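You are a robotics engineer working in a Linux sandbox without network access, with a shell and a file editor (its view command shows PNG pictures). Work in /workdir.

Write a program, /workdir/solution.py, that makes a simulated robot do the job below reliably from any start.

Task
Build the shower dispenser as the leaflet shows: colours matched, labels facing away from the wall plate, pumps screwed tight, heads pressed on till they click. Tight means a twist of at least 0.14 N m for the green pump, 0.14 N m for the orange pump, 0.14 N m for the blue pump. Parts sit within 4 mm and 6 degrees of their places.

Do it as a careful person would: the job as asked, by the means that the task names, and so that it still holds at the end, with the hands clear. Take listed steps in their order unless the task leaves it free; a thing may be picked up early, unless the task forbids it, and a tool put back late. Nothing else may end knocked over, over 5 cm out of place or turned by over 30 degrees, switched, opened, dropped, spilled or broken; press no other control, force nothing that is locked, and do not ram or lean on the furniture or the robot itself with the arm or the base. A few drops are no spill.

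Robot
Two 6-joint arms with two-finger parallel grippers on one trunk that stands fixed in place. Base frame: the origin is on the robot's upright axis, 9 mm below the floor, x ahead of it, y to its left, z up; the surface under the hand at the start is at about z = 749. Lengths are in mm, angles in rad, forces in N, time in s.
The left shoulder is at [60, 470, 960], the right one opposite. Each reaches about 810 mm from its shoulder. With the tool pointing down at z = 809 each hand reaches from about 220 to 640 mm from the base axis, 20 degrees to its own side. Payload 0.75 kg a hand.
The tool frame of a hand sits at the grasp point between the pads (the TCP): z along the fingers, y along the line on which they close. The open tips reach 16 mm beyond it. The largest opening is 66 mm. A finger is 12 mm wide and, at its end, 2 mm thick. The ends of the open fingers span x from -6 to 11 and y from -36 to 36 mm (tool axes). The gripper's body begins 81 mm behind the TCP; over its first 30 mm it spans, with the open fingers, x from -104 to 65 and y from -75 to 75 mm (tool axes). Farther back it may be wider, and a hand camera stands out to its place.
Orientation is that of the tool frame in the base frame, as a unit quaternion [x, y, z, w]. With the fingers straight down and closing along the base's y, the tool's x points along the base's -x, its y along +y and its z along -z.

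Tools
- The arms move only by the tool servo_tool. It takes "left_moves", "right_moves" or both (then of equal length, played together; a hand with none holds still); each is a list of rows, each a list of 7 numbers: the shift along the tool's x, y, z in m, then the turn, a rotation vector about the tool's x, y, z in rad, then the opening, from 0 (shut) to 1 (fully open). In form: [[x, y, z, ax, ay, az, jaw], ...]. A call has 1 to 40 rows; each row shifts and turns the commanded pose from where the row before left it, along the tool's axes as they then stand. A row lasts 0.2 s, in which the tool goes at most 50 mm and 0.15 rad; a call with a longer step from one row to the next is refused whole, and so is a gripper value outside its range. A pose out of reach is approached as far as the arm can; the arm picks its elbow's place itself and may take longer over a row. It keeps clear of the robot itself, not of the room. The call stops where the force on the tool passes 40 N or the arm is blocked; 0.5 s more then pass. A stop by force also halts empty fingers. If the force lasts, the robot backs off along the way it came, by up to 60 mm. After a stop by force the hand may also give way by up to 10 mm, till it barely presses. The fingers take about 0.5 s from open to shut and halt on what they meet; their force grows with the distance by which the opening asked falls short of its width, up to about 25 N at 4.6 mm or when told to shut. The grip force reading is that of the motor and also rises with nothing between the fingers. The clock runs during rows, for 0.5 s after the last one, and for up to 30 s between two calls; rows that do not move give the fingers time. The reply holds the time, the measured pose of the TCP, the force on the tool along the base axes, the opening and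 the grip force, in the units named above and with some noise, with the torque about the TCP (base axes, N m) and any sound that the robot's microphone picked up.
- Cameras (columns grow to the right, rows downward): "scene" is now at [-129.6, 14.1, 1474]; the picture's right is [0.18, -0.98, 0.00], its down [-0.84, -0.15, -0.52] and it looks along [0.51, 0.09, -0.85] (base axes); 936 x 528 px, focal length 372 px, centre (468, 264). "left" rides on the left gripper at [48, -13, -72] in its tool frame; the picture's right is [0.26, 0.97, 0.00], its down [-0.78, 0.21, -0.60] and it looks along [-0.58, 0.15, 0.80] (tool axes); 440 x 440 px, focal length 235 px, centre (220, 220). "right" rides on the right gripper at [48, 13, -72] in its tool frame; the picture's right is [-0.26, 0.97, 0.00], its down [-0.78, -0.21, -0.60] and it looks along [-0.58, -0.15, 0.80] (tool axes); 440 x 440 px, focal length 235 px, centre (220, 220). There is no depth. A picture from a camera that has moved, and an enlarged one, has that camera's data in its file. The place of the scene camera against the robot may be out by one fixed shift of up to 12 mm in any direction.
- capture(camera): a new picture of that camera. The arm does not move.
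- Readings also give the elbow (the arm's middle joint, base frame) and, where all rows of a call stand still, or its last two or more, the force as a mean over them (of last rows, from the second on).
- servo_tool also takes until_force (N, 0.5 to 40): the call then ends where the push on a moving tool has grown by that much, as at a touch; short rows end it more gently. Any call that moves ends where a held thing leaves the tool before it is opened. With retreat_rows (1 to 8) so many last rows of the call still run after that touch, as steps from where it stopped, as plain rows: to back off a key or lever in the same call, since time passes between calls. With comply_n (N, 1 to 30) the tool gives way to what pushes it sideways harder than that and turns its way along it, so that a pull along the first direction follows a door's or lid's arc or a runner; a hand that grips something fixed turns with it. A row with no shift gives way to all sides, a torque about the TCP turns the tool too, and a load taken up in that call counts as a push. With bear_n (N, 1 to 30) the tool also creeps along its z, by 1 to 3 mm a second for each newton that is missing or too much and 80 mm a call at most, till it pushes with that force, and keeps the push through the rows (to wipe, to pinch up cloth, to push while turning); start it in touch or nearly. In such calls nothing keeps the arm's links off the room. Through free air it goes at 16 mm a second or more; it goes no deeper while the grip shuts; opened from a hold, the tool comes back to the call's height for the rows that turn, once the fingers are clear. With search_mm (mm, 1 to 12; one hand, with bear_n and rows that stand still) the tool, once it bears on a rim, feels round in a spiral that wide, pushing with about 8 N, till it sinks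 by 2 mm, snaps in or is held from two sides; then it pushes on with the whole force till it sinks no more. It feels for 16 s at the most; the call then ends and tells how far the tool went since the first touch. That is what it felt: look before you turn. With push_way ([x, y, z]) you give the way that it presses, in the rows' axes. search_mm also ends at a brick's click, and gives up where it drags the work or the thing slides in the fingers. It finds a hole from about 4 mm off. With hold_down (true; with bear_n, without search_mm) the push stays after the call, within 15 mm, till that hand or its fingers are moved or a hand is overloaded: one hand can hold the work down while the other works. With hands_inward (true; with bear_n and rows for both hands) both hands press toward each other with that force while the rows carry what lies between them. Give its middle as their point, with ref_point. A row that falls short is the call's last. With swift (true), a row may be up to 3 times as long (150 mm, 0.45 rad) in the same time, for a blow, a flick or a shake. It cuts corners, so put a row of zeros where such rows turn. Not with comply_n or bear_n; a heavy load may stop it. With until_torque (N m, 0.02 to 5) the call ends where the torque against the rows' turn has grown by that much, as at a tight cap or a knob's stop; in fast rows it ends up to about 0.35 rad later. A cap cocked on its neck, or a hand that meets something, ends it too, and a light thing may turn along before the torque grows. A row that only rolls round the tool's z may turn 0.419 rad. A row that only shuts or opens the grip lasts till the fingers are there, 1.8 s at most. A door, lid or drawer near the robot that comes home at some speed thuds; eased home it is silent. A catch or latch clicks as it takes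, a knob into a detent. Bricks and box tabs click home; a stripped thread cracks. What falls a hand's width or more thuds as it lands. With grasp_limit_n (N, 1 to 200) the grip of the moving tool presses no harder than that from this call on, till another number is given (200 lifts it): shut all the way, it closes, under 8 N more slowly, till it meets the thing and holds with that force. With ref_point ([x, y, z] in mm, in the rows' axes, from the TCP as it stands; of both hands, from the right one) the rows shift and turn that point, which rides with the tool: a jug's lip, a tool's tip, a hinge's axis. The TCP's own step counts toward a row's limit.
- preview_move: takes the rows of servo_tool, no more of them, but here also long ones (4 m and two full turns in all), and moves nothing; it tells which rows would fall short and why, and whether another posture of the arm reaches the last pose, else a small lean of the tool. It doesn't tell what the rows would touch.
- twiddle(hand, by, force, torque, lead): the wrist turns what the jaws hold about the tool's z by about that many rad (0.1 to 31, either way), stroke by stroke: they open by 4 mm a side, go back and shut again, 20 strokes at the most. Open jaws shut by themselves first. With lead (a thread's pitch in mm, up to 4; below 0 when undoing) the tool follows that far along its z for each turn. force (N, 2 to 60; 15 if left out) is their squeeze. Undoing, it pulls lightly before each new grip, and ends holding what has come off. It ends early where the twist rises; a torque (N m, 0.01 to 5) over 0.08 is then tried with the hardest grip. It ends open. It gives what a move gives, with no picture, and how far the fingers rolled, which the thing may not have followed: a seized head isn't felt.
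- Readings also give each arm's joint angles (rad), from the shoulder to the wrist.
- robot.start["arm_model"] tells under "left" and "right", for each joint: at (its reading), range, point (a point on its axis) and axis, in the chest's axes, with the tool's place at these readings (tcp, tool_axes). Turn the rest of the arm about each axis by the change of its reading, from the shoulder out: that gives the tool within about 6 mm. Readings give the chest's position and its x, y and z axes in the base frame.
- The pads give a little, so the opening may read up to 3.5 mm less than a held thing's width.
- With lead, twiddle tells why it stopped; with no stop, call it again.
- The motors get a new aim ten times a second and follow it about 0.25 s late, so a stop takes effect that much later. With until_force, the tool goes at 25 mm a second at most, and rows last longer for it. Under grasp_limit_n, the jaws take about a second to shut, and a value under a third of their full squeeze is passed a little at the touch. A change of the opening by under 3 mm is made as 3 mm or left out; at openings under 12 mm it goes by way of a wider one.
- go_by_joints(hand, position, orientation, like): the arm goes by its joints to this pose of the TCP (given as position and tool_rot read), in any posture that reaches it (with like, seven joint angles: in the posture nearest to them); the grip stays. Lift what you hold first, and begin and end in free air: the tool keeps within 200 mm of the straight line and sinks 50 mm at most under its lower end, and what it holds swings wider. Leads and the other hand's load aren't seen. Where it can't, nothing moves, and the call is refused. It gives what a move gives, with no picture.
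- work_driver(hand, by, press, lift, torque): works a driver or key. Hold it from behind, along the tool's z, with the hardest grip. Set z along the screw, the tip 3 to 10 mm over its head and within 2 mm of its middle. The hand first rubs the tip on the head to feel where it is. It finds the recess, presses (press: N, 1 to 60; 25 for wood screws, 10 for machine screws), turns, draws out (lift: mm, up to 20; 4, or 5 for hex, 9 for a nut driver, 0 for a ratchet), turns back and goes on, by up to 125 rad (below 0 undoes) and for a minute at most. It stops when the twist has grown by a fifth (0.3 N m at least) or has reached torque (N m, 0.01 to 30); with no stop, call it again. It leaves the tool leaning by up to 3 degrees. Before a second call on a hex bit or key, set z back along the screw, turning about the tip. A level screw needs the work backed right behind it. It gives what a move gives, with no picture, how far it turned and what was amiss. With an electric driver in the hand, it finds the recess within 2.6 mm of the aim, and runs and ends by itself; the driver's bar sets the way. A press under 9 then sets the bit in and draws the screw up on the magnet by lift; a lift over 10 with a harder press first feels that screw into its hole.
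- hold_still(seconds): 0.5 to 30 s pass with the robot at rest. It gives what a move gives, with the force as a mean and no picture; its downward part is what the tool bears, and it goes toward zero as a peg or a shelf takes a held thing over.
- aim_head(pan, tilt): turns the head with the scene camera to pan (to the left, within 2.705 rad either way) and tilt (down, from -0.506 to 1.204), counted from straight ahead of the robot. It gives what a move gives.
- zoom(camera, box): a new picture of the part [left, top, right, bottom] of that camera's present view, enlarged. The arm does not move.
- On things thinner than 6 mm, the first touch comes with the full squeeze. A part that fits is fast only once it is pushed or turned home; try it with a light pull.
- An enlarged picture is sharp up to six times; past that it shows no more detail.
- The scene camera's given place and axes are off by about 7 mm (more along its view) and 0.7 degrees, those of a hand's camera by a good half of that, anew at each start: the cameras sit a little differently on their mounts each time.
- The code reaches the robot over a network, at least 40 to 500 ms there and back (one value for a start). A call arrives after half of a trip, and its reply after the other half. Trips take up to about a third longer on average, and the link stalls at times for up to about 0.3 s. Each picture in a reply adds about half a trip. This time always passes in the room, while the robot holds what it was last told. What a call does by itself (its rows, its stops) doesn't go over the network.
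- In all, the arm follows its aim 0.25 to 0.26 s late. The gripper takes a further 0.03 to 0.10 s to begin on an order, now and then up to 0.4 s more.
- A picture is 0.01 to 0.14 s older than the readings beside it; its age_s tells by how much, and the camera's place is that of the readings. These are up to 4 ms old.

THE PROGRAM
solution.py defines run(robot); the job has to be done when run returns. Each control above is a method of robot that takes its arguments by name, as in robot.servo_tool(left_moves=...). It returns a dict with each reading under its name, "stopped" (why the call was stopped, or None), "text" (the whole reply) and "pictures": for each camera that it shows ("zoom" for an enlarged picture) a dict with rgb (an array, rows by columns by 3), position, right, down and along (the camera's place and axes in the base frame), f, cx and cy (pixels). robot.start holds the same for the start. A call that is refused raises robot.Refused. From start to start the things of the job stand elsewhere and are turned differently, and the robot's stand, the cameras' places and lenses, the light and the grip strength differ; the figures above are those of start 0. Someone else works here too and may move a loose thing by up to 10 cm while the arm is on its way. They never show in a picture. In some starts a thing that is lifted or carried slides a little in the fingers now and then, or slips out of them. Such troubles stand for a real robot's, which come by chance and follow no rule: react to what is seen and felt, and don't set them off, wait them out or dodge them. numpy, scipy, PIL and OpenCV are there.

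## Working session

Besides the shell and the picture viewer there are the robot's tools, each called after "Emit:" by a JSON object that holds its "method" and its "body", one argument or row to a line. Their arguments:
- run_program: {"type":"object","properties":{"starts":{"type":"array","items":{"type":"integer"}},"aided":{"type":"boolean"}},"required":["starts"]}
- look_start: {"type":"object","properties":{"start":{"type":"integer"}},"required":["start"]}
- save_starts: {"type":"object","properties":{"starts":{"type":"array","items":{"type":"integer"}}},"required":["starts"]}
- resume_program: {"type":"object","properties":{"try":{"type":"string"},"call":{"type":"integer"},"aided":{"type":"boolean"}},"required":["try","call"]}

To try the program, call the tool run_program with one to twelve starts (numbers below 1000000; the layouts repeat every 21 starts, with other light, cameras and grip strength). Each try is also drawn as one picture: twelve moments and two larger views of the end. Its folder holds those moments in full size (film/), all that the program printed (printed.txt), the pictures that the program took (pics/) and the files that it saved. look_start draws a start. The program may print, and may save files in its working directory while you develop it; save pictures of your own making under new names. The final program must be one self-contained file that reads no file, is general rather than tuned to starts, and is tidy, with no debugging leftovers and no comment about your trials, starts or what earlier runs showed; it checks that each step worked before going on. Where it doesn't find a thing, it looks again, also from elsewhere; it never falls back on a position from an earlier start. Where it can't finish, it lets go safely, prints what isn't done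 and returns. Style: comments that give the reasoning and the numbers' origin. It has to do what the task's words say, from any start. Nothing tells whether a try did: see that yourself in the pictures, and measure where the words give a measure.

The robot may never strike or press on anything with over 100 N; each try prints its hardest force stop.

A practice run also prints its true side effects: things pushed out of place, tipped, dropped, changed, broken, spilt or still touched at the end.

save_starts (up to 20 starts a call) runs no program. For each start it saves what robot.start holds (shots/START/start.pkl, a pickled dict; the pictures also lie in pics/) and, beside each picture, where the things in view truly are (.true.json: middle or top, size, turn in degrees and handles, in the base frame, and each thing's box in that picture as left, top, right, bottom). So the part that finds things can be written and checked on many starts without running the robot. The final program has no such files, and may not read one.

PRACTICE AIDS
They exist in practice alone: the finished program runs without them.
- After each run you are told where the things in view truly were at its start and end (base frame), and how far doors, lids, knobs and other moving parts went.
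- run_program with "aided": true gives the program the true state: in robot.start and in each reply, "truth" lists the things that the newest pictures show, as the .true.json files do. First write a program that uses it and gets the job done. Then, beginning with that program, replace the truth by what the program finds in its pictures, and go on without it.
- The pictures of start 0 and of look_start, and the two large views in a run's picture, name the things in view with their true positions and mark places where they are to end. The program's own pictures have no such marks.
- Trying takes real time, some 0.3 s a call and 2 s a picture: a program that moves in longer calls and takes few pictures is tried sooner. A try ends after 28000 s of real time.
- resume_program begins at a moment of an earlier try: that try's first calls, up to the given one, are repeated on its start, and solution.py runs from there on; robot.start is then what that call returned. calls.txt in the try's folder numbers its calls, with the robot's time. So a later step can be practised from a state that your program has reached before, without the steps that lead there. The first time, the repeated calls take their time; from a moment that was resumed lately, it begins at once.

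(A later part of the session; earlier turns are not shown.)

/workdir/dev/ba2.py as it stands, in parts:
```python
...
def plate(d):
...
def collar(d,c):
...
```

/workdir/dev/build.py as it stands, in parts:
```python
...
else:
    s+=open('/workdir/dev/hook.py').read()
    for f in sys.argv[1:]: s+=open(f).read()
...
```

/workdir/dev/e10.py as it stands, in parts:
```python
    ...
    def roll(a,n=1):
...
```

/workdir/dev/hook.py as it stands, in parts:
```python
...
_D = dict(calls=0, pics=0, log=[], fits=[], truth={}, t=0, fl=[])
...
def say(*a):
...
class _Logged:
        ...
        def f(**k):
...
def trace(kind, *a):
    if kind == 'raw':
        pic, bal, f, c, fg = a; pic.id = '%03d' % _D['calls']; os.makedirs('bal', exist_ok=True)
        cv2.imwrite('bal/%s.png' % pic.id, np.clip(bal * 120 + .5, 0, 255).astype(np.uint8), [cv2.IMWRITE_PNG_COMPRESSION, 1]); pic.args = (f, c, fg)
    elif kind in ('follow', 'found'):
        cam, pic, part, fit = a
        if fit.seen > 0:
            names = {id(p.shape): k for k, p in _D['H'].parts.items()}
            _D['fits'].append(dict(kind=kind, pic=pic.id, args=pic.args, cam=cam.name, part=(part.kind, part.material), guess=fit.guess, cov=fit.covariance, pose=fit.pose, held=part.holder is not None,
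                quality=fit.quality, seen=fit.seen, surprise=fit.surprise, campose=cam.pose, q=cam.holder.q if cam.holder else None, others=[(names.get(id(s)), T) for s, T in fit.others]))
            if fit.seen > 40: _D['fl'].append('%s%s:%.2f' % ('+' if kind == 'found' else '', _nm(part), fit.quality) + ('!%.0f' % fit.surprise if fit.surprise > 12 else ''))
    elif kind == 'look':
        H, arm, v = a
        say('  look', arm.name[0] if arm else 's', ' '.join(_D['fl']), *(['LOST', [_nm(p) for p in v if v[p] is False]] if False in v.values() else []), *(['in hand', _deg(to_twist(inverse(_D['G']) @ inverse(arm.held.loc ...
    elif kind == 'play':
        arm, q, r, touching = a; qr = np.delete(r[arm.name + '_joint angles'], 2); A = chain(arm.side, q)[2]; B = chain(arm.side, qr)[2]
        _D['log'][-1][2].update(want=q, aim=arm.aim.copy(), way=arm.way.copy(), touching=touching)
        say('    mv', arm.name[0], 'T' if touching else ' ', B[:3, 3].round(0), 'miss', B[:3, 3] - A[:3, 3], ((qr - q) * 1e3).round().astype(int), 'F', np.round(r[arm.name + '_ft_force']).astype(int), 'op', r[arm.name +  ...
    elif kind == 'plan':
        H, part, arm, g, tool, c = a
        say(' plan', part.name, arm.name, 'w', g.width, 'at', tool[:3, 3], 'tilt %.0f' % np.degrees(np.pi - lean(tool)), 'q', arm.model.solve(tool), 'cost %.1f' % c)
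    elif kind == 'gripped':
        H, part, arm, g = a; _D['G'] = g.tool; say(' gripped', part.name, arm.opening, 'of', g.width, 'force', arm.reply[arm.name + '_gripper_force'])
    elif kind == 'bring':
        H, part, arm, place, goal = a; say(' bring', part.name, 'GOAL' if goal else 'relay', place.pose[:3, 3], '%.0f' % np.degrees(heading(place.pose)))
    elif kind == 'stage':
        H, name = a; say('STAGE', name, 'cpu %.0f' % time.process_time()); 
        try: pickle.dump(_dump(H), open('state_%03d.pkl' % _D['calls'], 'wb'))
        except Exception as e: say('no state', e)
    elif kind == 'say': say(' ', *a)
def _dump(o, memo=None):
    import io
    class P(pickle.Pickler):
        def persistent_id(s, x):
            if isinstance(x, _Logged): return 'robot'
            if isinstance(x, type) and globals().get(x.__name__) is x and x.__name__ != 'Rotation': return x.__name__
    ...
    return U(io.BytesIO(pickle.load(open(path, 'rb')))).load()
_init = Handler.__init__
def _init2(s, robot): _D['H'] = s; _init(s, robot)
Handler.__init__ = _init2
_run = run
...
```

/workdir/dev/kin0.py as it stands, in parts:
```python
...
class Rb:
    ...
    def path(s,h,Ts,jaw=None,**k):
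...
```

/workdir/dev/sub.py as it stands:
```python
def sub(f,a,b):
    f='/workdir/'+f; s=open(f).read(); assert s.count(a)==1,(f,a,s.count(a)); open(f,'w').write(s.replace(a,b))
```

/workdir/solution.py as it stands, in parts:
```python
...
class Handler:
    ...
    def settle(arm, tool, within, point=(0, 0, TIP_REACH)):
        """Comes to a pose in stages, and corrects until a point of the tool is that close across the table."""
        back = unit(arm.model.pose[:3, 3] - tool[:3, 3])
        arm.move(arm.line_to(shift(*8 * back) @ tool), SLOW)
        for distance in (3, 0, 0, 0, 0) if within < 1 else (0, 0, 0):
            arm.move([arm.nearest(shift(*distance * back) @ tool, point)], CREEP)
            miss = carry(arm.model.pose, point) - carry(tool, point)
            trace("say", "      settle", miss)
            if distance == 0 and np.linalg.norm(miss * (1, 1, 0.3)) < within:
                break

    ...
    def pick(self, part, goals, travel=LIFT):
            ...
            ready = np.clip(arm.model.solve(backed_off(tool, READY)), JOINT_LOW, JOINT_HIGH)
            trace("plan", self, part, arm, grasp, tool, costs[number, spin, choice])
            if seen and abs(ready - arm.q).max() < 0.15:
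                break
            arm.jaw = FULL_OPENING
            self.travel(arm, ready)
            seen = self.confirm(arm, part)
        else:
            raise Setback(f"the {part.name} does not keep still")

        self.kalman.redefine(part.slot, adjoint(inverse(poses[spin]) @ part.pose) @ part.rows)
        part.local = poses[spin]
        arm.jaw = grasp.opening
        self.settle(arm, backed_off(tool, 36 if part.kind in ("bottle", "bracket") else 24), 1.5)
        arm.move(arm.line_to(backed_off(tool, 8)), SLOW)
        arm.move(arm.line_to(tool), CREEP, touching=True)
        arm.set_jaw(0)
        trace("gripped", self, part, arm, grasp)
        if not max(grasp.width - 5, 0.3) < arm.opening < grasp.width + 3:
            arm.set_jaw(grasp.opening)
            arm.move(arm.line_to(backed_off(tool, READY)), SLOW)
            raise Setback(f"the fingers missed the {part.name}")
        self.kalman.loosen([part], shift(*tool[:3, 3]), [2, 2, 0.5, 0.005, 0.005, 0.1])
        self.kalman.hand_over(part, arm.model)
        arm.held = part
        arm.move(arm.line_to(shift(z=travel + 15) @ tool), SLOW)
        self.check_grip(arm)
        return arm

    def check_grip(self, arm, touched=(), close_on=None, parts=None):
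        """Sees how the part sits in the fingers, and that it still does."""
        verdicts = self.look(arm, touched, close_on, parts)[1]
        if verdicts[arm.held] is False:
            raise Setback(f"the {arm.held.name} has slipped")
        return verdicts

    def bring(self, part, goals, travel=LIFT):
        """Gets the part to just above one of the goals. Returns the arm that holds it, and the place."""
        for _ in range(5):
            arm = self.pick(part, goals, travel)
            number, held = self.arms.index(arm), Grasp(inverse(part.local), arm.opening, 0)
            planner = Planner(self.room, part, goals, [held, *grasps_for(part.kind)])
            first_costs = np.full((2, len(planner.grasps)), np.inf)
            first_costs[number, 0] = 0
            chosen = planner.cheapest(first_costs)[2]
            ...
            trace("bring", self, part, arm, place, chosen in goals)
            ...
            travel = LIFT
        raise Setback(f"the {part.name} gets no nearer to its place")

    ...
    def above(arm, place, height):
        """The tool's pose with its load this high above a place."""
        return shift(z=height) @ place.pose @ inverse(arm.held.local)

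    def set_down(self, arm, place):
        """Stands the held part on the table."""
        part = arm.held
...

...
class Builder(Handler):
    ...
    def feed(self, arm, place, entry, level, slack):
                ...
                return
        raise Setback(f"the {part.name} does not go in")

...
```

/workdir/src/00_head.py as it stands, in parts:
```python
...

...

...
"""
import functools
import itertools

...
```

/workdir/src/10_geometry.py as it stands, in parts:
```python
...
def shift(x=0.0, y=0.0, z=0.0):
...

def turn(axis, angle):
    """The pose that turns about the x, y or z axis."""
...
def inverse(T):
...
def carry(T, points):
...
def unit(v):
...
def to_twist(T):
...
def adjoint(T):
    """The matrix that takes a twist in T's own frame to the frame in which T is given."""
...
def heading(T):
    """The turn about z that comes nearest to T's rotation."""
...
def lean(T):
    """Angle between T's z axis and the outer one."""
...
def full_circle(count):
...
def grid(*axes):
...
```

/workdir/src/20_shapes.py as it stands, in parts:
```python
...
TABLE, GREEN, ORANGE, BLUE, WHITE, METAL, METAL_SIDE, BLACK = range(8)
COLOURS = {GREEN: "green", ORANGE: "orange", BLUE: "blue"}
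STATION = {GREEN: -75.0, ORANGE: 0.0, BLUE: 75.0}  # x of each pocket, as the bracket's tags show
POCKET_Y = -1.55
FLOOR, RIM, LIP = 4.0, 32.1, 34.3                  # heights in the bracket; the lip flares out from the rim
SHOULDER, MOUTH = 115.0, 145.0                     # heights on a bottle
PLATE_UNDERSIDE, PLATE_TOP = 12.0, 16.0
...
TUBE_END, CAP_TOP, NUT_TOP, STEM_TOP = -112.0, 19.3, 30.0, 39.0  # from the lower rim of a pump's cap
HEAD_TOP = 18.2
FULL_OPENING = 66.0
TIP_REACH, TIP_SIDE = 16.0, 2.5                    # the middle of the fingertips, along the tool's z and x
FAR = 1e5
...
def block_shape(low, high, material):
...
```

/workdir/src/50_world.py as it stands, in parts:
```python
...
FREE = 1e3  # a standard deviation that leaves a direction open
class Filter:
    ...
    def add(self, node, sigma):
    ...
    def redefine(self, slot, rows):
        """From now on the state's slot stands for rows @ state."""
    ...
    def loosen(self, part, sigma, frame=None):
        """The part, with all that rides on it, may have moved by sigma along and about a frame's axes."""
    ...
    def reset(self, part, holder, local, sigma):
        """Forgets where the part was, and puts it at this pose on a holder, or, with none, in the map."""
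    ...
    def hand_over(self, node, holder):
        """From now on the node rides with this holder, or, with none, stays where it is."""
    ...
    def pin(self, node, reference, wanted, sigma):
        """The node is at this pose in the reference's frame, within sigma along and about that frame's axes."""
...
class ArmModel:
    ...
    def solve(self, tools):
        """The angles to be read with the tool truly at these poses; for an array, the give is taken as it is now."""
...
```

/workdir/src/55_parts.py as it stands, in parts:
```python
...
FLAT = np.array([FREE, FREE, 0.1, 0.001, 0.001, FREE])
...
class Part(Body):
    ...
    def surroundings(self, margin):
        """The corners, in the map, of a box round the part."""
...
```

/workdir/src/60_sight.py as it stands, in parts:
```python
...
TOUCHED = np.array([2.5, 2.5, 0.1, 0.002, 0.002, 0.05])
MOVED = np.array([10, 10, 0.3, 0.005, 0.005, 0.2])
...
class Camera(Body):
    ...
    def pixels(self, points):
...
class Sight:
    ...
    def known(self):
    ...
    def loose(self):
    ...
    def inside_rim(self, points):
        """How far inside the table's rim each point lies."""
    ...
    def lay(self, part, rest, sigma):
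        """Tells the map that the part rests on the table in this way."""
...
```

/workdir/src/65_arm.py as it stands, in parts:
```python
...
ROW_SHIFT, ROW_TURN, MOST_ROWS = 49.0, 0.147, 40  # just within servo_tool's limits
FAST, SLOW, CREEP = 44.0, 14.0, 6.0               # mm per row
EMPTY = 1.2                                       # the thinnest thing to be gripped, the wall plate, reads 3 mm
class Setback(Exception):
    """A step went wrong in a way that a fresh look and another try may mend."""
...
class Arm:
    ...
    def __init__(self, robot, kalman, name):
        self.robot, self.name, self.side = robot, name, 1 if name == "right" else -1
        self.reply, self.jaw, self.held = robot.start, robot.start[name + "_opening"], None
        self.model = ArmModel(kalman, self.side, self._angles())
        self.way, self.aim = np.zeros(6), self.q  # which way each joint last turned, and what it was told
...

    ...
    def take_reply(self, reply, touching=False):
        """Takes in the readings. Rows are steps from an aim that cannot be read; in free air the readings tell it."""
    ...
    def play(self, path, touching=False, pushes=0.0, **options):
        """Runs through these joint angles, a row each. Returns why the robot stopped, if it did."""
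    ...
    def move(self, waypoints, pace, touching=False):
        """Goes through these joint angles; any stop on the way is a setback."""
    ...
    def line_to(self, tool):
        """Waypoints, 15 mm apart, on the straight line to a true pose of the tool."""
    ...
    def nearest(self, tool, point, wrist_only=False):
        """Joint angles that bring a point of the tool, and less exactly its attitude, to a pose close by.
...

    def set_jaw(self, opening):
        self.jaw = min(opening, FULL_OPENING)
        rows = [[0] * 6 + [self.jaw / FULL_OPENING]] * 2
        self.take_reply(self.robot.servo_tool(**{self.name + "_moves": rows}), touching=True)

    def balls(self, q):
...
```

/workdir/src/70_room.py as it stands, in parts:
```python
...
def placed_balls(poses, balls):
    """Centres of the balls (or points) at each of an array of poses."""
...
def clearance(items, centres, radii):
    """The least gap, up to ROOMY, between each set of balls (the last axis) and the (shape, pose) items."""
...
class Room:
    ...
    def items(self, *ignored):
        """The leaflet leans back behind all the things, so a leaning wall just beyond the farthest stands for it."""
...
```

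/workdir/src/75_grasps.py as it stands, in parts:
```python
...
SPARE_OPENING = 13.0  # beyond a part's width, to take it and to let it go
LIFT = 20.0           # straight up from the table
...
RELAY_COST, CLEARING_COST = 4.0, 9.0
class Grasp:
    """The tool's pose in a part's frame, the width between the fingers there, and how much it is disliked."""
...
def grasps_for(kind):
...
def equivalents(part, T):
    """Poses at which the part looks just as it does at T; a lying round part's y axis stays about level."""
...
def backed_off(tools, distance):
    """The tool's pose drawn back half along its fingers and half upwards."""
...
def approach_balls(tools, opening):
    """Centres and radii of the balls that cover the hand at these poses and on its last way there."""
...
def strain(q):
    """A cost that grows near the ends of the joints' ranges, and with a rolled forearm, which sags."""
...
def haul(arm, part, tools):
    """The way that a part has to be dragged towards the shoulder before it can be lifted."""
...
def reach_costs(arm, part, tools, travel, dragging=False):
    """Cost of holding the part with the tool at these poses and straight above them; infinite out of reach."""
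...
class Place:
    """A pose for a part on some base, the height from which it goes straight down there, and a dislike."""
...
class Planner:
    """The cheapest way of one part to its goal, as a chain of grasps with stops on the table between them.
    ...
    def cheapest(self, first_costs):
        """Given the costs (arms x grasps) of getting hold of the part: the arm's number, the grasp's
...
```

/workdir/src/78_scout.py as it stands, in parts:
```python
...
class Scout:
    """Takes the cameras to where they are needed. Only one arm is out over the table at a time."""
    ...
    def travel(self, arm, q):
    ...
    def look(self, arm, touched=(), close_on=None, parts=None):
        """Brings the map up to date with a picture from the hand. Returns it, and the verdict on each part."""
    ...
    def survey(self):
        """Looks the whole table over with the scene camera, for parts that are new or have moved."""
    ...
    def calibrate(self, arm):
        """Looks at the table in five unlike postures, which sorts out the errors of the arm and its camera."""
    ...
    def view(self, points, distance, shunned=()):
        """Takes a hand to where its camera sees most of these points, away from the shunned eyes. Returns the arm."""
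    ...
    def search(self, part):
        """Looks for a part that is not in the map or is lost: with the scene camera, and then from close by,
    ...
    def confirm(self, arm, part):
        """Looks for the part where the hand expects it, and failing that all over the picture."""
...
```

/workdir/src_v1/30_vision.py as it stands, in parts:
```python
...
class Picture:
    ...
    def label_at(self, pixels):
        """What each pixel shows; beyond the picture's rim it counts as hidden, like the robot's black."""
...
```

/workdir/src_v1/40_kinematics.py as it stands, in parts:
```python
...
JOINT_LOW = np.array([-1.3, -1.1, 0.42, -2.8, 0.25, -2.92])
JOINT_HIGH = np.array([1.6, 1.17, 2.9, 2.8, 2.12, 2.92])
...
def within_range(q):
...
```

```bash
cd /workdir && cat > src/80_handler.py <<'EOF'

# ---------------------------------------------------------------------------------------------
# Taking and putting parts
# ---------------------------------------------------------------------------------------------

READY = 75.0  # the hand looks at a part from this far back before it takes it, and after it has let go
TIPS = np.array([TIP_SIDE, 0, TIP_REACH])


def settle(arm, tool, within, point=TIPS):
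    """Comes to a pose in stages, and corrects until a point of the tool is that close across the table."""
    back = unit(arm.model.pose[:3, 3] - tool[:3, 3])
    arm.move(arm.line_to(shift(*8 * back) @ tool), SLOW)
    home_in(arm, tool, within, point)


def home_in(arm, tool, within, point):
    for _ in range(4):
        arm.move([arm.nearest(tool, point)], CREEP)
        if np.linalg.norm((carry(arm.model.pose, point) - carry(tool, point)) * (1, 1, 0.25)) < within:
            break


def withdraw(arm):
    arm.move(arm.line_to(backed_off(arm.model.pose, READY)), SLOW)


@contextlib.contextmanager
def venture(arm):
    """If anything goes wrong in the tight spot that the hand now enters, it comes straight back out."""
    start = arm.model.pose
    try:
        yield
    except Setback:
        if arm.jaw == 0 and not arm.held:
            arm.set_jaw(arm.opening + SPARE_OPENING)
        arm.move(arm.line_to(start), SLOW)
        raise


class Handler(Scout):
    """Takes parts and puts them down. destinations holds the place at which each part is to end."""

    def __init__(self, robot):
        super().__init__(robot)
        self.destinations = {}

    def clearable(self, part):
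        """The things that may be put aside to make room for a part."""
        waiting = [part, *(owner for owner, _ in self.room.reserved)]
        return [other for other in self.sight.loose() if other not in waiting]

    def choose_grasp(self, part, goal, aside, inertia):
        """The arm and grasp that best get the part to the goal; inertia is the cost of a rad of joint travel."""
        planner = Planner(self.room, part, goal, grasps_for(part.kind), aside)
        here, poses = Place(part, np.eye(4), goal.travel if part.holder else LIFT), equivalents(part, part.pose)
        costs = np.minimum(planner.costs(here, planner.items),
                           planner.costs(here, self.room.items(part, *self.clearable(part))) + CLEARING_COST)
        ready = backed_off(poses[:, None] @ planner.tools, READY)
        costs += [inertia * np.linalg.norm(arm.model.solve(ready) - arm.q, axis=-1) for arm in self.arms]
        number, choice, _ = planner.cheapest(costs.min(1))
        # The map takes over that one of the part's equivalent poses to which the grasp belongs.
        spin = inverse(part.pose) @ poses[costs[number, :, choice].argmin()]
        self.kalman.redefine(part.slot, adjoint(inverse(spin)) @ part.rows)
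        part.local = part.local @ spin
        trace("plan", self, part, self.arms[number], planner.grasps[choice], costs[number, :, choice].min())
        return self.arms[number], planner.grasps[choice]

    def make_room(self, arm, part, grasp):
        """Puts aside the first thing that lies on the part, or in its way or the hand's. Returns whether there was one."""
        tool = part.pose @ grasp.tool
        centres, radii = approach_balls(tool, grasp.opening)
        drag = haul(arm, part, tool)
        lifted = [(part.shape, shift(z=height) @ part.pose) for height in range(4, 40, 4)]
        dragged = [(part.shape, shift(*share * drag) @ part.pose) for share in (0.25, 0.5, 0.75, 1) if drag.any()]
        for other in self.clearable(part):
            skin = carry(other.pose, other.shape.skin)
            if min(clearance([other.item], centres, radii), clearance(lifted, skin, -0.5), clearance(dragged, skin, 8)) <= 0:
                around = part.surroundings(25)
                needed = np.vstack([around, around + drag, centres - radii[:, None], centres + radii[:, None]])
                self.room.reserved.append((part, (block_shape(needed.min(0), needed.max(0), TABLE), np.eye(4))))
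                try:
                    self.put_aside(other)
                finally:
                    self.room.reserved.pop()
                return True
        return False

    def put_aside(self, part):
        trace("say", "ASIDE", part.name)
        arm = self.pick(part, self.destinations[part], aside=True)
        self.set_down(arm, self.carry_on(arm, self.destinations[part], aside=True))

    def pick(self, part, goal, aside=False):
        """Takes the part and lifts it. Returns the arm."""
        if part in self.lost or not part.known:
            self.search(part)
        seen = False
        for _ in range(9):
            # Once the hand is there, it keeps its grasp unless another is much better.
            arm, grasp = self.choose_grasp(part, goal, aside, 2 if seen else 0.2)
            ready = np.clip(arm.model.solve(backed_off(part.pose @ grasp.tool, READY)), JOINT_LOW, JOINT_HIGH)
            if self.make_room(arm, part, grasp):
                seen = False
            elif seen and abs(ready - arm.q).max() < 0.15:
                with venture(arm):
                    self.grip(arm, part, grasp, goal.travel if part.holder else LIFT)
                return arm
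            else:
                arm.jaw = FULL_OPENING
                self.travel(arm, ready)
                seen = self.confirm(arm, part)
        raise Setback(f"the {part.name} does not keep still")

    def grip(self, arm, part, grasp, travel):
        """Closes in on the part, with a last look just before the fingers pass it, grips it and lifts it."""
        arm.jaw, planned = grasp.opening, part.pose @ grasp.tool
        settle(arm, backed_off(planned, 36 if part.kind in ("bottle", "bracket") else 24), 1.5)
        there = self.look(arm, parts=[part])[1][part]
        tool = part.pose @ grasp.tool
        if there is False or np.linalg.norm(tool[:3, 3] - planned[:3, 3]) > 5:
            raise Setback(f"the {part.name} has moved")
        arm.move(arm.line_to(backed_off(tool, 8)), SLOW)
        arm.move(arm.line_to(tool), CREEP, touching=True)
        arm.set_jaw(0)
        trace("gripped", self, part, arm, grasp)
        if not max(grasp.width - 5, EMPTY) < arm.opening < grasp.width + 3:
            raise Setback(f"the fingers missed the {part.name}")
        self.kalman.loosen(part, [2, 2, 0.5, 0.005, 0.005, 0.1], shift(*tool[:3, 3]))
        self.kalman.hand_over(part, arm.model)
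        arm.held, arm.taken_at = part, tool
        if (drag := haul(arm, part, tool)).any():
            arm.taken_at = shift(*drag) @ tool
            arm.move(arm.line_to(shift(z=2) @ arm.taken_at), CREEP, touching=True)
        arm.move(arm.line_to(shift(z=travel + 15) @ arm.taken_at), SLOW)
        self.check_grip(arm)

    def check_grip(self, arm, touched=(), close_on=None, parts=None):
        """Sees how the part sits in the fingers, and that it still does."""
        verdicts = self.look(arm, touched, close_on, parts)[1]
        if verdicts[arm.held] is False:
            raise Setback(f"the {arm.held.name} has slipped")
        return verdicts

    @staticmethod
    def above(arm, place, height):
        """The tool's pose with its load this high above a place."""
        return shift(z=height) @ place.pose @ inverse(arm.held.local)

    def carry_on(self, arm, goal, aside=False):
        """Takes the held part to above the goal, or above the next stop on its way there. Returns that place."""
        part, number = arm.held, self.arms.index(arm)
        grasps = [Grasp(inverse(part.local), arm.opening, 0), *grasps_for(part.kind)]
        planner, first_costs = Planner(self.room, part, goal, grasps, aside), np.full((2, len(grasps)), np.inf)
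        first_costs[number, 0] = 0
        chosen = planner.cheapest(first_costs)[2]
        wanted = equivalents(part, chosen.pose)[planner.costs(chosen, planner.items)[number, :, 0].argmin()]
        place = Place(chosen, inverse(chosen.pose) @ wanted, chosen.travel)
        trace("bring", self, part, arm, place, chosen is goal)
        self.travel(arm, arm.model.solve(self.above(arm, place, place.travel + 25)))
        return place

    def bring(self, part, goal):
        """Gets the part to above the goal. Returns the arm that holds it, and the goal as turned for that grasp."""
        for _ in range(5):
            arm = self.pick(part, goal)
            place = self.carry_on(arm, goal)
            if place.base is goal:
                return arm, place
            self.set_down(arm, place)
        raise Setback(f"the {part.name} gets no nearer to its place")

    def set_down(self, arm, place):
        """Stands the held part on the table."""
        part = arm.held
        self.check_grip(arm)
        with venture(arm):
            settle(arm, self.above(arm, place, 10), 2, part.local[:3, 3])
            arm.move(arm.line_to(self.above(arm, place, -1)), CREEP, touching=True)
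        self.release(arm)
        self.sight.lay(part, inverse(self.table.pose) @ place.pose, FLAT)
        withdraw(arm)
        self.confirm(arm, part)

    def release(self, arm):
        part, arm.held = arm.held, None
        self.kalman.hand_over(part, None)
        self.kalman.loosen(part, [1.5, 1.5, 3, 0.04, 0.04, 0.03])
        arm.set_jaw(arm.opening + SPARE_OPENING)

    def free_hand(self, arm):
        """Sets down what the hand still holds after a setback: on a free spot, or else where it came from."""
        part = arm.held
        arm.set_jaw(0)
        if arm.opening > EMPTY:
            with contextlib.suppress(Setback):
                self.set_down(arm, self.carry_on(arm, self.destinations[part], aside=True))
        if arm.held and arm.opening > EMPTY:
            lowest = carry(arm.taken_at @ part.local, part.shape.skin)[:, 2].min()
            tool = shift(z=max(self.table.pose[2, 3] - lowest, 0) + 2) @ arm.taken_at
            self.travel(arm, arm.model.solve(shift(z=45) @ tool))
            arm.play(arm.line_to(tool), touching=True, until_force=15)
        if arm.held:
            self.release(arm)
            self.lost.add(part)
            withdraw(arm)
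EOF
cat > src/90_job.py <<'EOF'

# ---------------------------------------------------------------------------------------------
# The job
# ---------------------------------------------------------------------------------------------

# How each kind of part goes on, in heights above a bottle's bottom, as measured on built-up parts.
#   seat:   where it comes to rest by its own weight
#   rim:    the edge that it has to get past
#   levels: those of its own sections that can catch on that edge, in the order in which they meet it
#   slack:  how far off the middle it may be there
#   lever:  how far from its middle it can hang on that edge
#   drop:   how far above its seat it is let go, so that the fingertips touch nothing
Fitting = collections.namedtuple("Fitting", "seat rim levels slack lever drop")
PUMP_HOME, PITCH = 129.2, 3.0  # a pump screws down from its seat to here, in three turns
FITTINGS = {"bottle": Fitting(0, LIP - FLOOR, [0], 1.2, 12, 0),
            "plate": Fitting(102.5, MOUTH, [PLATE_UNDERSIDE], 0.7, 75, 0.5),
            "collar": Fitting(119.5, MOUTH, [0], 0.7, 12, 4.5),
            "pump": Fitting(138, MOUTH, [TUBE_END, -21, 0], 1, 12, 1),
            "head": Fitting(PUMP_HOME + STEM_TOP - 4, PUMP_HOME + STEM_TOP, [0], 0.7, 0, 0)}
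POCKET_PLAY = np.array([0.4, 0.4, 0.05, 0.005, 0.005, 0.015])
CAP_GRIP = 20.5  # height of the TCP above a cap's lower rim, at which the tips stay clear of the collar
# The twist to screw to (N m): the task's 0.14, the wrist's friction of 0.03, and twice the reading's noise.
TIGHT = 0.25
SPOUT_SLACK = np.radians(2.5)  # under half of the task's 6 degrees
FINISHED_SHAPE = block_shape((-118, -34, 0), (118, 32, 165), TABLE)


class Necks:
    """The frame, level with the bottles' bottoms, that best fits their three mouths as they lean in the pockets."""

    def __init__(self, bottles):
        self.bottles = bottles

    @property
    def pose(self):
        mouths = np.array([carry(bottle.pose, (0, 0, MOUTH)) for bottle in self.bottles])
        along = turn("z", np.arctan2(*(mouths[2] - mouths[0])[1::-1]))
        misses = mouths @ along[:3, :3] - [(x, 0, MOUTH) for x in STATION.values()]
        return along @ shift(*(misses.min(0) + misses.max(0)) / 2)


class Builder(Handler):
    """The steps of the leaflet. Each can be begun anew after a setback."""

    def __init__(self, robot):
        super().__init__(robot)
        self.bracket, self.site = self.parts["bracket", METAL], Place(self.table, np.eye(4))
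        self.destinations[self.bracket] = self.site
        for (kind, material), part in self.parts.items():
            if fitting := FITTINGS.get(kind):
                seat = shift(STATION.get(material, 0), POCKET_Y, FLOOR + fitting.seat)
                self.destinations[part] = Place(self.site, seat, fitting.rim - fitting.seat - fitting.levels[0] + 5)

    def steps(self):
        def each(task, action):
            return [(task.format(name), functools.partial(action, colour)) for colour, name in COLOURS.items()]

        return [("find the parts", self.take_stock), ("stand the bracket within reach", self.place_bracket),
                *each("put the {} bottle in", self.fit_bottle), ("put the neck plate on", self.fit_plate),
                *each("put the {} collar on", self.fit_collar), *each("put the {} pump in", self.fit_pump),
                *each("screw the {} pump tight", self.screw_pump), *each("press the {} head on", self.fit_head)]

    def persist(self, task, action):
        """Tries a step until it works, freeing the hands after each setback. Returns whether it did."""
        for _ in range(7):
            try:
                action()
                trace("stage", self, task)
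                return True
            except Setback as setback:
                print(f"Trying to {task}: {setback}")
                trace("setback", self, setback)
            for arm in 2 * self.arms:
                with contextlib.suppress(Setback):
                    if arm.held:
                        self.free_hand(arm)
        return False

    def take_stock(self):
        self.survey()
        for arm in self.arms[::-1]:
            self.calibrate(arm)
        for part in self.parts.values():
            # What stays hidden now is looked for again when its turn comes, with fewer things on the table.
            with contextlib.suppress(Setback):
                if not part.known:
                    self.search(part)

    def can_take(self, part, items):
        planner = Planner(self.room, part, None, grasps_for(part.kind))
        return (planner.costs(Place(part, np.eye(4)), items) + planner.dislike).min() < 6

    def choose_site(self):
        """The best pose for the bracket on the table. One hand has to point straight down over every pocket,
        to screw and to press; the other should reach there too, and few things should have to make way."""
        bracket, table = self.bracket, self.table.pose
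        poses = np.array([shift(x, y) @ turn("z", a)
                          for x, y, a in grid(np.arange(280, 560, 20), np.arange(-440, 441, 20), full_circle(24))])
        pockets = placed_balls(poses, np.array([(x, 0, 0) for x in STATION.values()]))
        radii = np.array([np.linalg.norm((pockets - arm.model.shoulder[:3, 3])[..., :2], axis=-1) for arm in self.arms])
        keep = (radii.max(2).min(0) < 510) & (radii.min((0, 2)) > 300)
        poses, costs = poses[keep], np.maximum(radii.max((0, 2)) - 700, 0)[keep] / 35
        outline = placed_balls(table @ poses, grid(np.linspace(-118, 118, 9), (-32, 0, 32), (10,)))
        fixed = self.room.items(*self.sight.loose())
        costs[(clearance(fixed, outline, 70) < 0) | (self.sight.inside_rim(outline).min(1) < 55)] = np.inf
        for part in self.clearable(bracket):
            crowding = 1 / (1 + np.exp(clearance([part.item], outline, 55 if part.kind == "plate" else 40) / 6))
            costs += crowding * (RELAY_COST if self.can_take(part, self.room.items(part)) else 2 * CLEARING_COST)
        planner = Planner(self.room, bracket, None, grasps_for("bracket"))
        taking = planner.costs(Place(bracket, np.eye(4)), fixed)
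        putting = np.array([reach_costs(arm, bracket, (table @ poses)[:, None] @ planner.tools, LIFT) for arm in self.arms])
        costs += np.minimum((taking + putting).min((0, 2)), taking.min() + putting.min((0, 2)) + CLEARING_COST)
        trace("say", "SITE", costs.min(), poses[costs.argmin()][:2, 3], np.degrees(heading(poses[costs.argmin()])))
        if not np.isfinite(costs.min()):
            raise Setback("there is no place to take the bracket to")
        return poses[costs.argmin()]

    def crowds_site(self, part):
        """Whether the part lies where the dispenser will stand, or so close that no hand will get at it."""
        finished = FINISHED_SHAPE, self.site.pose
        if clearance([finished], carry(part.pose, part.shape.skin), 30 if part.kind == "bottle" else 15) < 0:
            return True
        fixed = self.room.items(self.bracket, *self.sight.loose())
        return part.kind != "bottle" and self.can_take(part, fixed) and not self.can_take(part, [*fixed, finished])

    def place_bracket(self):
        bracket = self.bracket
        bracket.movable, self.room.reserved = True, []
        if bracket in self.lost or not bracket.known:
            self.search(bracket)
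        self.site.local = self.choose_site()
        self.room.reserved = [(bracket, (FINISHED_SHAPE, self.site.pose))]
        for part in self.clearable(bracket):
            if self.crowds_site(part):
                self.put_aside(part)
        self.set_down(*self.bring(bracket, self.site))
        bracket.movable = False

    def shaken(self):
        """Tells the map that the dispenser was touched, so that its parts may have shifted within their play."""
        self.kalman.loosen(self.bracket, 0.2 * TOUCHED)
        for part in self.sight.known():
            if part.holder is self.bracket:
                self.kalman.loosen(part, POCKET_PLAY)

    def feed(self, arm, place, level, holder):
        """Lowers the held part until its section at this level is past the rim.

        The arm lands about as far off as the parts have play. So it hops: it lines up just above the
        rim, dips, and sees by how deep the part got whether it has to hop again.
        """
        part = arm.held
        fitting = FITTINGS[part.kind]
        entry = fitting.rim - fitting.seat - level
        for _ in range(8):
            arm.move(arm.line_to(self.above(arm, place, entry + 10)), SLOW)
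            verdicts = self.check_grip(arm, [holder])
            if verdicts[holder] is False and not any(verdicts[other] for other in verdicts if other.footing is self.bracket):
                raise Setback(f"the {holder.name} is not where it was")
            if part.shape.reach < 40:
                self.check_grip(arm, close_on=np.vstack([part.surroundings(8), part.surroundings(8) - (0, 0, 25)]))
            point = carry(part.local, (0, 0, level))
            home_in(arm, self.above(arm, place, entry + 3), fitting.slack, point)
            arm.move([arm.nearest(self.above(arm, place, entry - 7), point)], CREEP, touching=True)
            self.shaken()
            self.check_grip(arm, parts=[part])
            depth = entry + place.pose[2, 3] - part.pose[2, 3] - lean(part.pose) * fitting.lever
            trace("say", "FEED", part.name, part.pose[:3, 3] - place.pose[:3, 3] - (0, 0, entry), np.degrees(lean(part.pose)).round(1), "depth %.1f" % depth)
            if depth > 2.3:
                return
        raise Setback(f"the {part.name} does not go in")

    def inspect(self, part, arm=None):
        """Whether a part of the dispenser is seen where the map has it, by this hand or else from two other sides."""
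        eyes = []
        while len(eyes) < 3:
            if eyes or not arm:
                arm = self.view(carry(part.pose, part.shape.skin), 140 + part.shape.reach, eyes)
            eyes.append(arm.camera.pose[:3, 3])
            if self.look(arm, [part])[1][part] or self.look(arm, [part], part.surroundings(12))[1][part]:
                return True
        return False

    def sits_near(self, part, holder, place, arm=None):
        """Whether the part is seen at its place or stuck on the way there. If so, it rides on its holder in the map."""
        last = part.pose
        for height, sigma in ((0, [1.5, 1.5, 2, 0.03, 0.03, 0.08]), (min(place.travel, 30) / 2, [4, 4, 10, 0.15, 0.15, 0.2])):
            self.kalman.reset(part, holder, inverse(holder.pose) @ shift(z=height) @ place.pose, sigma)
            if self.inspect(part, None if height else arm):
                self.lost.discard(part)
                return True
        self.kalman.reset(part, None, last, MOVED)
        self.lost.add(part)
        return False

    def fit(self, part, holder, base, local):
        """Puts a part on at a pose in the base's frame, and sees that it sits there."""
        fitting, place = FITTINGS[part.kind], Place(base, local, self.destinations[part].travel)
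        # A part that left the fingers right above its place may have fallen into it.
        fell = part in self.lost and np.linalg.norm((part.pose - place.pose)[:2, 3]) < 20
        if not (fell and self.sits_near(part, holder, place)):
            arm, place = self.bring(part, place)
            with venture(arm):
                for level in fitting.levels:
                    self.feed(arm, place, level, holder)
                arm.move(arm.line_to(self.above(arm, place, fitting.drop)), CREEP, touching=True)
            trace("say", "DOWN", part.pose[:3, 3] - place.pose[:3, 3])
            self.release(arm)
            self.lost.add(part)
            self.shaken()
            withdraw(arm)
            if not self.sits_near(part, holder, place, arm):
                raise Setback(f"the {part.name} is not at its place")
        miss = inverse(place.pose) @ part.pose
        trace("say", "RESULT", part.name, to_twist(miss) * (1, 1, 1, 57, 57, 57))
        if abs(miss[:3, 3]).max() > 4 or lean(miss) > np.radians(8):
            raise Setback(f"the {part.name} does not sit right")
        self.kalman.pin(part, holder, inverse(holder.pose) @ place.pose, [0.7, 0.7, 0.4, 0.008, 0.008, FREE])

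    def fit_bottle(self, colour):
        bottle = self.parts["bottle", colour]
        if not any(part.holder is self.bracket for part in self.sight.known()):
            self.survey()
            if np.linalg.norm(to_twist(inverse(self.site.pose) @ self.bracket.pose) * np.repeat((1, 75), 3)) > 30:
                self.place_bracket()
        self.fit(bottle, self.bracket, self.bracket, self.destinations[bottle].local)
        label = carry(bottle.pose, grid(np.linspace(-16, 16, 5), [-23], np.linspace(55, 100, 5)))
        camera = self.view(label, 200).camera
        picture = self.sight.picture(camera, bottle.surroundings(20))
        shown = picture.label_at(picture.pixels(carry(inverse(camera.pose), label)))
        trace("say", "LABEL", (shown == colour).mean(), (shown == BLACK).mean())
        if (shown == colour).sum() > 0.6 * (shown != BLACK).sum():
            bottle.local = bottle.local @ turn("z", np.pi)
            raise Setback(f"the label of the {bottle.name} faces the wall plate")

    def fit_plate(self):
        necks = Necks([self.parts["bottle", colour] for colour in COLOURS])
        self.fit(self.parts["plate", METAL], self.bracket, necks, shift(z=FITTINGS["plate"].seat))

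    def fit_collar(self, colour):
        bottle = self.parts["bottle", colour]
        self.fit(self.parts["collar", colour], bottle, bottle, shift(z=FITTINGS["collar"].seat))

    def fit_pump(self, colour):
        bottle = self.parts["bottle", colour]
        self.fit(self.parts["pump", colour], bottle, bottle, shift(z=FITTINGS["pump"].seat))

    def from_above(self, part, headings, wanted=lambda q: 0):
        """The arm and the attitude, among these headings, that best point straight down over a part."""
        attitudes = np.array([turn("z", a) @ turn("y", np.pi) for a in headings])
        q = np.array([arm.model.solve(shift(*carry(part.pose, (0, 0, 30))) @ attitudes) for arm in self.arms])
        number, choice = np.unravel_index((strain(q) + FAR * ~within_range(q)).argmin(), q.shape[:2])
        return self.arms[number], attitudes[choice]

    def wound_back(self, arm, pump):
        """The tool's pose on the pump's cap, with the wrist rolled anticlockwise nearly to its stop."""
        cap = shift(*carry(pump.pose, (0, 0, CAP_GRIP)))
        tools = np.array([cap @ turn("z", a) @ turn("y", np.pi) for a in full_circle(72)])
        return tools[abs(arm.model.solve(tools)[:, 5] + arm.side * 2.85).argmin()]

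    @staticmethod
    def tighten(arm):
        """Turns on in small steps, bearing down so that the dispenser does not turn along. Returns the twist reached."""
        arm.play([arm.q] * 3, touching=True, pushes=[3, 6, 8])
        for _ in range(9):
            twists = []
            for angle in (0.04, 0, 0):
                arm.roll(angle)
                twists.append(arm.twist)
            trace("say", "TWIST", *np.round(twists, 2))
            if np.mean(twists) > TIGHT:
                break
        return np.mean(twists)

    def screw_pump(self, colour):
        """Screws a pump down in strokes of nearly a turn, until the twist rises with its cap on the collar."""
        pump, stroke = self.parts["pump", colour], 5.7
        arm = self.from_above(pump, full_circle(4))[0]
        arm.jaw = 48
        self.travel(arm, arm.model.solve(shift(z=50) @ self.wound_back(arm, pump)))
        if self.look(arm, [pump])[1][pump] is False and not self.inspect(pump):
            raise Setback(f"the {pump.name} is not where it was")
        with venture(arm):
            for _ in range(6):
                tool = self.wound_back(arm, pump)
                arm.move([arm.model.solve(shift(z=22) @ tool)], FAST)
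                settle(arm, tool, 0.9, (0, 0, 10))
                arm.set_jaw(0)
                if arm.opening < 29:
                    raise Setback(f"the fingers missed the {pump.name}")
                end = arm.nearest(shift(z=-PITCH * stroke / (2 * np.pi)) @ arm.model.pose, (0, 0, 10))
                end[5] = arm.q[5] + arm.side * stroke
                resisted = arm.play(np.linspace(arm.q, end, MOST_ROWS + 1)[1:], touching=True, until_torque=0.1)
                twist = self.tighten(arm) if resisted or arm.twist > 0.15 else 0
                arm.play([arm.q], touching=True)
                arm.set_jaw(48)
                arm.move(arm.line_to(shift(z=25) @ arm.model.pose), SLOW)
                self.shaken()
                self.kalman.loosen(pump, [0.2, 0.2, 3, 0.005, 0.005, 0])
                self.look(arm, [pump])
                trace("say", "SCREW", pump.name, pump.local[:3, 3], resisted and resisted[:20], "%.2f" % twist)
                if twist > TIGHT and pump.local[2, 3] < PUMP_HOME + 2.5:
                    return withdraw(arm)
        raise Setback(f"the {pump.name} does not get tight")

    def spout_error(self, head):
        """How far the spout is turned from facing straight away from the wall plate."""
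        return heading(inverse(self.bracket.pose) @ head.pose)

    def look_down_on(self, head):
        """Brings a hand, pointing straight down, to above a head, and sees how that is turned."""
        arm, attitude = self.from_above(head, heading(head.pose) + np.pi * np.array([-0.5, 0.5]))
        arm.jaw = 50
        self.travel(arm, arm.model.solve(shift(*carry(head.pose, (0, 0, 60))) @ attitude))
        self.look(arm, [head])
        if not self.look(arm, close_on=head.surroundings(15))[1][head] and not self.inspect(head):
            self.kalman.hand_over(head, None)
            self.lost.add(head)
            raise Setback(f"the {head.name} is not on its pump")
        trace("say", "SPOUT", head.name, "%.1f" % np.degrees(self.spout_error(head)), head.local[:3, 3])
        return arm, attitude

    def turn_spout(self, arm, attitude, head):
        """Turns a head that sits loosely on its stem; once it has clicked, it is locked to the pump."""
        error, arm.jaw = self.spout_error(head), 36
        with venture(arm):
            settle(arm, shift(*carry(head.pose, (0, 0, TIP_REACH + 4))) @ attitude, 0.8, (0, 0, 10))
            arm.set_jaw(0)
            arm.move([arm.q + arm.side * error * np.eye(6)[5]], CREEP, touching=True)
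            arm.set_jaw(36)
        arm.move(arm.line_to(shift(z=40) @ arm.model.pose), SLOW)
        head.local = head.local @ turn("z", -error)
        self.kalman.loosen(head, [0.1, 0.1, 0.5, 0.005, 0.005, 0.08])
        self.shaken()

    def press(self, arm, attitude, head):
        """Presses on a head with the nearly shut fingertips, harder and harder, until its click is heard."""
        tool = shift(*carry(head.pose, (0, 0, HEAD_TOP))) @ attitude @ shift(*-TIPS)
        arm.set_jaw(6)
        with venture(arm):
            settle(arm, shift(z=3) @ tool, 1)
            arm.move([arm.nearest(shift(z=-1) @ tool, TIPS)], CREEP, touching=True)
        tool = shift(*carry(arm.model.pose, TIPS) - carry(tool, TIPS)) @ tool
        for push in range(4, 38, 3):
            # The wrist takes back what the big joints give sideways, which would tip the dispenser over.
            level = shift(z=arm.model.pose[2, 3] - tool[2, 3]) @ tool
            q = np.r_[arm.model.solve(level)[:3], arm.nearest(level, TIPS, wrist_only=True)[3:]]
            stopped = arm.play([q] * 2, touching=True, pushes=(push - 1.5, push))
            clicked = re.search("heard.*(snap|click)", arm.reply["text"])
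            trace("say", "PRESS", push, carry(arm.model.pose, TIPS) - carry(tool, TIPS), arm.reply[arm.name + "_ft_force"])
            if clicked or stopped or np.linalg.norm((carry(arm.model.pose, TIPS) - carry(tool, TIPS))[:2]) > 7:
                break
        if not stopped:
            arm.play([q] * 3, touching=True, pushes=(0.6 * push, 0.3 * push, 1))
        arm.move(arm.line_to(shift(z=25) @ tool), SLOW)
        self.kalman.loosen(head, [0.1, 0.1, 4, 0.005, 0.005, 0.03])
        self.shaken()
        return clicked

    def fit_head(self, colour):
        head, pump = self.parts["head", colour], self.parts["pump", colour]
        if head.holder is not pump:
            facing_out = turn("z", heading(inverse(pump.pose) @ self.bracket.pose))
            self.fit(head, pump, pump, shift(z=FITTINGS["head"].seat - PUMP_HOME) @ facing_out)
        for _ in range(4):
            arm, attitude = self.look_down_on(head)
            if abs(self.spout_error(head)) < SPOUT_SLACK:
                break
            self.turn_spout(arm, attitude, head)
        else:
            raise Setback(f"the spout of the {head.name} does not come round")
        if not self.press(arm, attitude, head):
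            raise Setback(f"the {head.name} has not clicked")
        self.look_down_on(head)


def run(robot):
    builder = Builder(robot)
    steps = builder.steps()
    while steps and builder.persist(*steps[0]):
        del steps[0]
    for arm in builder.arms:
        builder.persist(f"take the {arm.name} hand away", functools.partial(builder.park, arm))
    print("Not done: " + ", ".join(task for task, _ in steps) if steps else "The dispenser is built.")
EOF
python3 - <<'EOF'
import sys; sys.path.insert(0,'/workdir/dev')
from sub import sub
sub('src/00_head.py','import functools\nimport itertools','import collections\nimport contextlib\nimport functools\nimport itertools\nimport re')
sub('src/65_arm.py','''    def set_jaw(self, opening):
        self.jaw = min(opening, FULL_OPENING)
        rows = [[0] * 6 + [self.jaw / FULL_OPENING]] * 2
        self.take_reply(self.robot.servo_tool(**{self.name + "_moves": rows}), touching=True)
''','''    def roll(self, angle):
        """Rolls the hand on from its present aim, whatever it bears on, and gives it a moment."""
        rows = [[0] * 5 + [step, self.jaw / FULL_OPENING] for step in (angle, 0)]
        self.aim = self.aim + self.side * angle * np.eye(6)[5]
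        self.take_reply(self.robot.servo_tool(**{self.name + "_moves": rows}), touching=True)

    def set_jaw(self, opening):
        self.jaw = min(opening, FULL_OPENING)
        self.roll(0)
''')
sub('src/65_arm.py','''        self.reply, self.jaw, self.held = robot.start, robot.start[name + "_opening"], None
''','''        self.reply, self.jaw = robot.start, robot.start[name + "_opening"]
        self.held = self.taken_at = None  # the part in the fingers, and the tool's pose when it was lifted
''')
sub('dev/hook.py','''        H, part, arm, g, tool, c = a
''','''        H, part, arm, g, c = a; tool = part.pose @ g.tool
''')
sub('dev/hook.py','''    elif kind == 'say': say(' ', *a)
''','''    elif kind == 'say': say(' ', *a)
    elif kind == 'route':
        if a[0] > 0.4: say('  TIGHT route %.2f' % a[0])
    elif kind == 'setback':
        say('SETBACK', a[1], [f.name for f in traceback.extract_tb(a[1].__traceback__)][1:]); trace('stage', a[0], 'setback')
''')
sub('dev/hook.py','''_init = Handler.__init__
def _init2(s, robot): _D['H'] = s; _init(s, robot)
Handler.__init__ = _init2''','''_init = Scout.__init__
def _init2(s, robot): _D['H'] = s; _init(s, robot)
Scout.__init__ = _init2''')
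EOF
cat > dev/e20.py <<'EOF'
def experiment(robot):
    self=Builder(robot); self.persist('stock',self.take_stock)
    E={}
    for k,p in self.parts.items():
        t=_D['truth'].get(k)
        if t and p.known:
            per=180 if p.kind=='plate' else 360
            E[k]=np.r_[carry(p.pose,p.shape.middle)-t['centre'],0 if p.round else (np.degrees(heading(p.pose))-t['yaw']+per/2)%per-per/2,np.degrees(lean(p.pose))-t['tilt']]
        elif p.kind!='rack' or not p.known: say('ERR',p.name,p.known,p.pose[:3,3],t)
    e0=np.median(list(E.values()),0)
    for k,e in E.items():
        if abs(e-e0).max()>6: say('ERR',self.parts[k].name,e-e0,_D['truth'][k])
EOF
python3 dev/build.py
```

```text
2481 lines
```

Emit:
{"method": "run_program", "body": {
  "starts": [0,9],
  "aided": true
}}

```text
start 0: the program ran to its end; ended at 1581 s after 828 calls; force stops 1, the hardest at 40 N; side effects: none; picture: runs/034_start0/film.png
truly, at the start (base frame, mm): dispenser bracket middle [467.0, 45.0, 784.0], turned -80.0 degrees; shampoo bottle middle [637.0, 193.0, 822.0], turned 9.0 degrees; green collar middle [504.0, 285.0, 754.0], turned -119.0 degrees; conditioner bottle middle [523.0, 372.0, 822.0], turned 148.0 degrees; orange collar middle [550.0, 521.0, 754.0], turned 156.0 degrees; body wash bottle middle [620.0, 100.0, 822.0], turned -71.0 degrees; blue collar middle [622.0, 287.0, 754.0], turned -38.0 degrees; neck plate middle [323.0, 163.0, 757.0], turned -93.0 degrees; green pump middle [266.0, -256.0, 761.0], turned -169.0 degrees; green pump head middle [370.0, -319.0, 758.0], turned -121.0 degrees; orange pump middle [364.0, -23.0, 761.0], turned -8.0 degrees; orange pump head middle [326.0, -242.0, 758.0], turned 128.0 degrees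; blue pump middle [478.0, -169.0, 761.0], turned 177.0 degrees; blue pump head middle [306.0, -92.0, 758.0], turned 150.0 degrees
truly, at the end (base frame, mm): dispenser bracket middle [365.0, 179.0, 784.0], turned 105.0 degrees; shampoo bottle middle [387.0, 107.0, 826.0], turned 105.0 degrees; green collar middle [387.0, 108.0, 877.0], turned -110.0 degrees; conditioner bottle middle [368.0, 180.0, 826.0], turned 105.0 degrees; orange collar middle [368.0, 181.0, 877.0], turned -171.0 degrees; body wash bottle middle [348.0, 252.0, 826.0], turned 105.0 degrees; blue collar middle [347.0, 251.0, 877.0], turned -4.0 degrees; neck plate middle [368.0, 180.0, 864.0], turned -75.0 degrees; green pump middle [387.0, 107.0, 846.0], turned -117.0 degrees; green pump head middle [398.0, 110.0, 922.0], turned 104.0 degrees; orange pump middle [368.0, 180.0, 846.0], turned 52.0 degrees; orange pump head middle [379.0, 183.0, 922.0], turned 105.0 degrees; blue pump middle [348.0, 252.0, 846.0], turned 34.0 degrees; blue pump head middle [359.0, 255.0, 922.0], turned 105.0 degrees
Trying to put the orange pump in: the orange pump has slipped
Trying to press the orange head on: the right arm was stopped: stopped in row 6 (right hand): the force on the tool passed its limit at 40 N (the readings are from after the stop); the commanded pose is now the measured one
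The dispenser is built.

start 9: the program ran to its end; ended at 1164 s after 743 calls; force stops 0; side effects: none; picture: runs/034_start9/film.png
truly, at the start (base frame, mm): dispenser bracket middle [505.0, -20.0, 777.0], turned 180.0 degrees; shampoo bottle middle [561.0, 394.0, 814.0], turned 97.0 degrees; green collar middle [388.0, 54.0, 746.0], turned -160.0 degrees; conditioner bottle middle [333.0, 325.0, 814.0], turned 124.0 degrees; orange collar middle [606.0, 146.0, 746.0], turned -30.0 degrees; body wash bottle middle [519.0, 181.0, 814.0], turned -1.0 degrees; blue collar middle [556.0, 247.0, 746.0], turned 4.0 degrees; neck plate middle [287.0, 123.0, 750.0], turned 95.0 degrees; green pump middle [454.0, -568.0, 754.0], turned 29.0 degrees; green pump head middle [441.0, -213.0, 751.0], turned -25.0 degrees; orange pump middle [280.0, -170.0, 754.0], turned -156.0 degrees; orange pump head middle [311.0, -511.0, 751.0], turned -38.0 degrees; blue pump middle [304.0, -394.0, 754.0], turned 177.0 degrees; blue pump head middle [424.0, -418.0, 751.0], turned -16.0 degrees; dispenser leaflet middle [786.0, -24.0, 875.0], turned -87.0 degrees
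truly, at the end (base frame, mm): dispenser bracket middle [352.0, -160.0, 777.0], turned 74.0 degrees; shampoo bottle middle [334.0, -233.0, 818.0], turned 73.0 degrees; green collar middle [333.0, -234.0, 869.0], turned -114.0 degrees; conditioner bottle middle [354.0, -161.0, 818.0], turned 73.0 degrees; orange collar middle [353.0, -161.0, 869.0], turned -71.0 degrees; body wash bottle middle [375.0, -89.0, 818.0], turned 73.0 degrees; blue collar middle [374.0, -89.0, 869.0], turned -71.0 degrees; neck plate middle [354.0, -162.0, 857.0], turned 74.0 degrees; green pump middle [334.0, -233.0, 839.0], turned 152.0 degrees; green pump head middle [345.0, -236.0, 915.0], turned 76.0 degrees; orange pump middle [354.0, -161.0, 839.0], turned 156.0 degrees; orange pump head middle [365.0, -164.0, 915.0], turned 74.0 degrees; blue pump middle [375.0, -89.0, 839.0], turned -172.0 degrees; blue pump head middle [386.0, -92.0, 915.0], turned 75.0 degrees
The dispenser is built.
```

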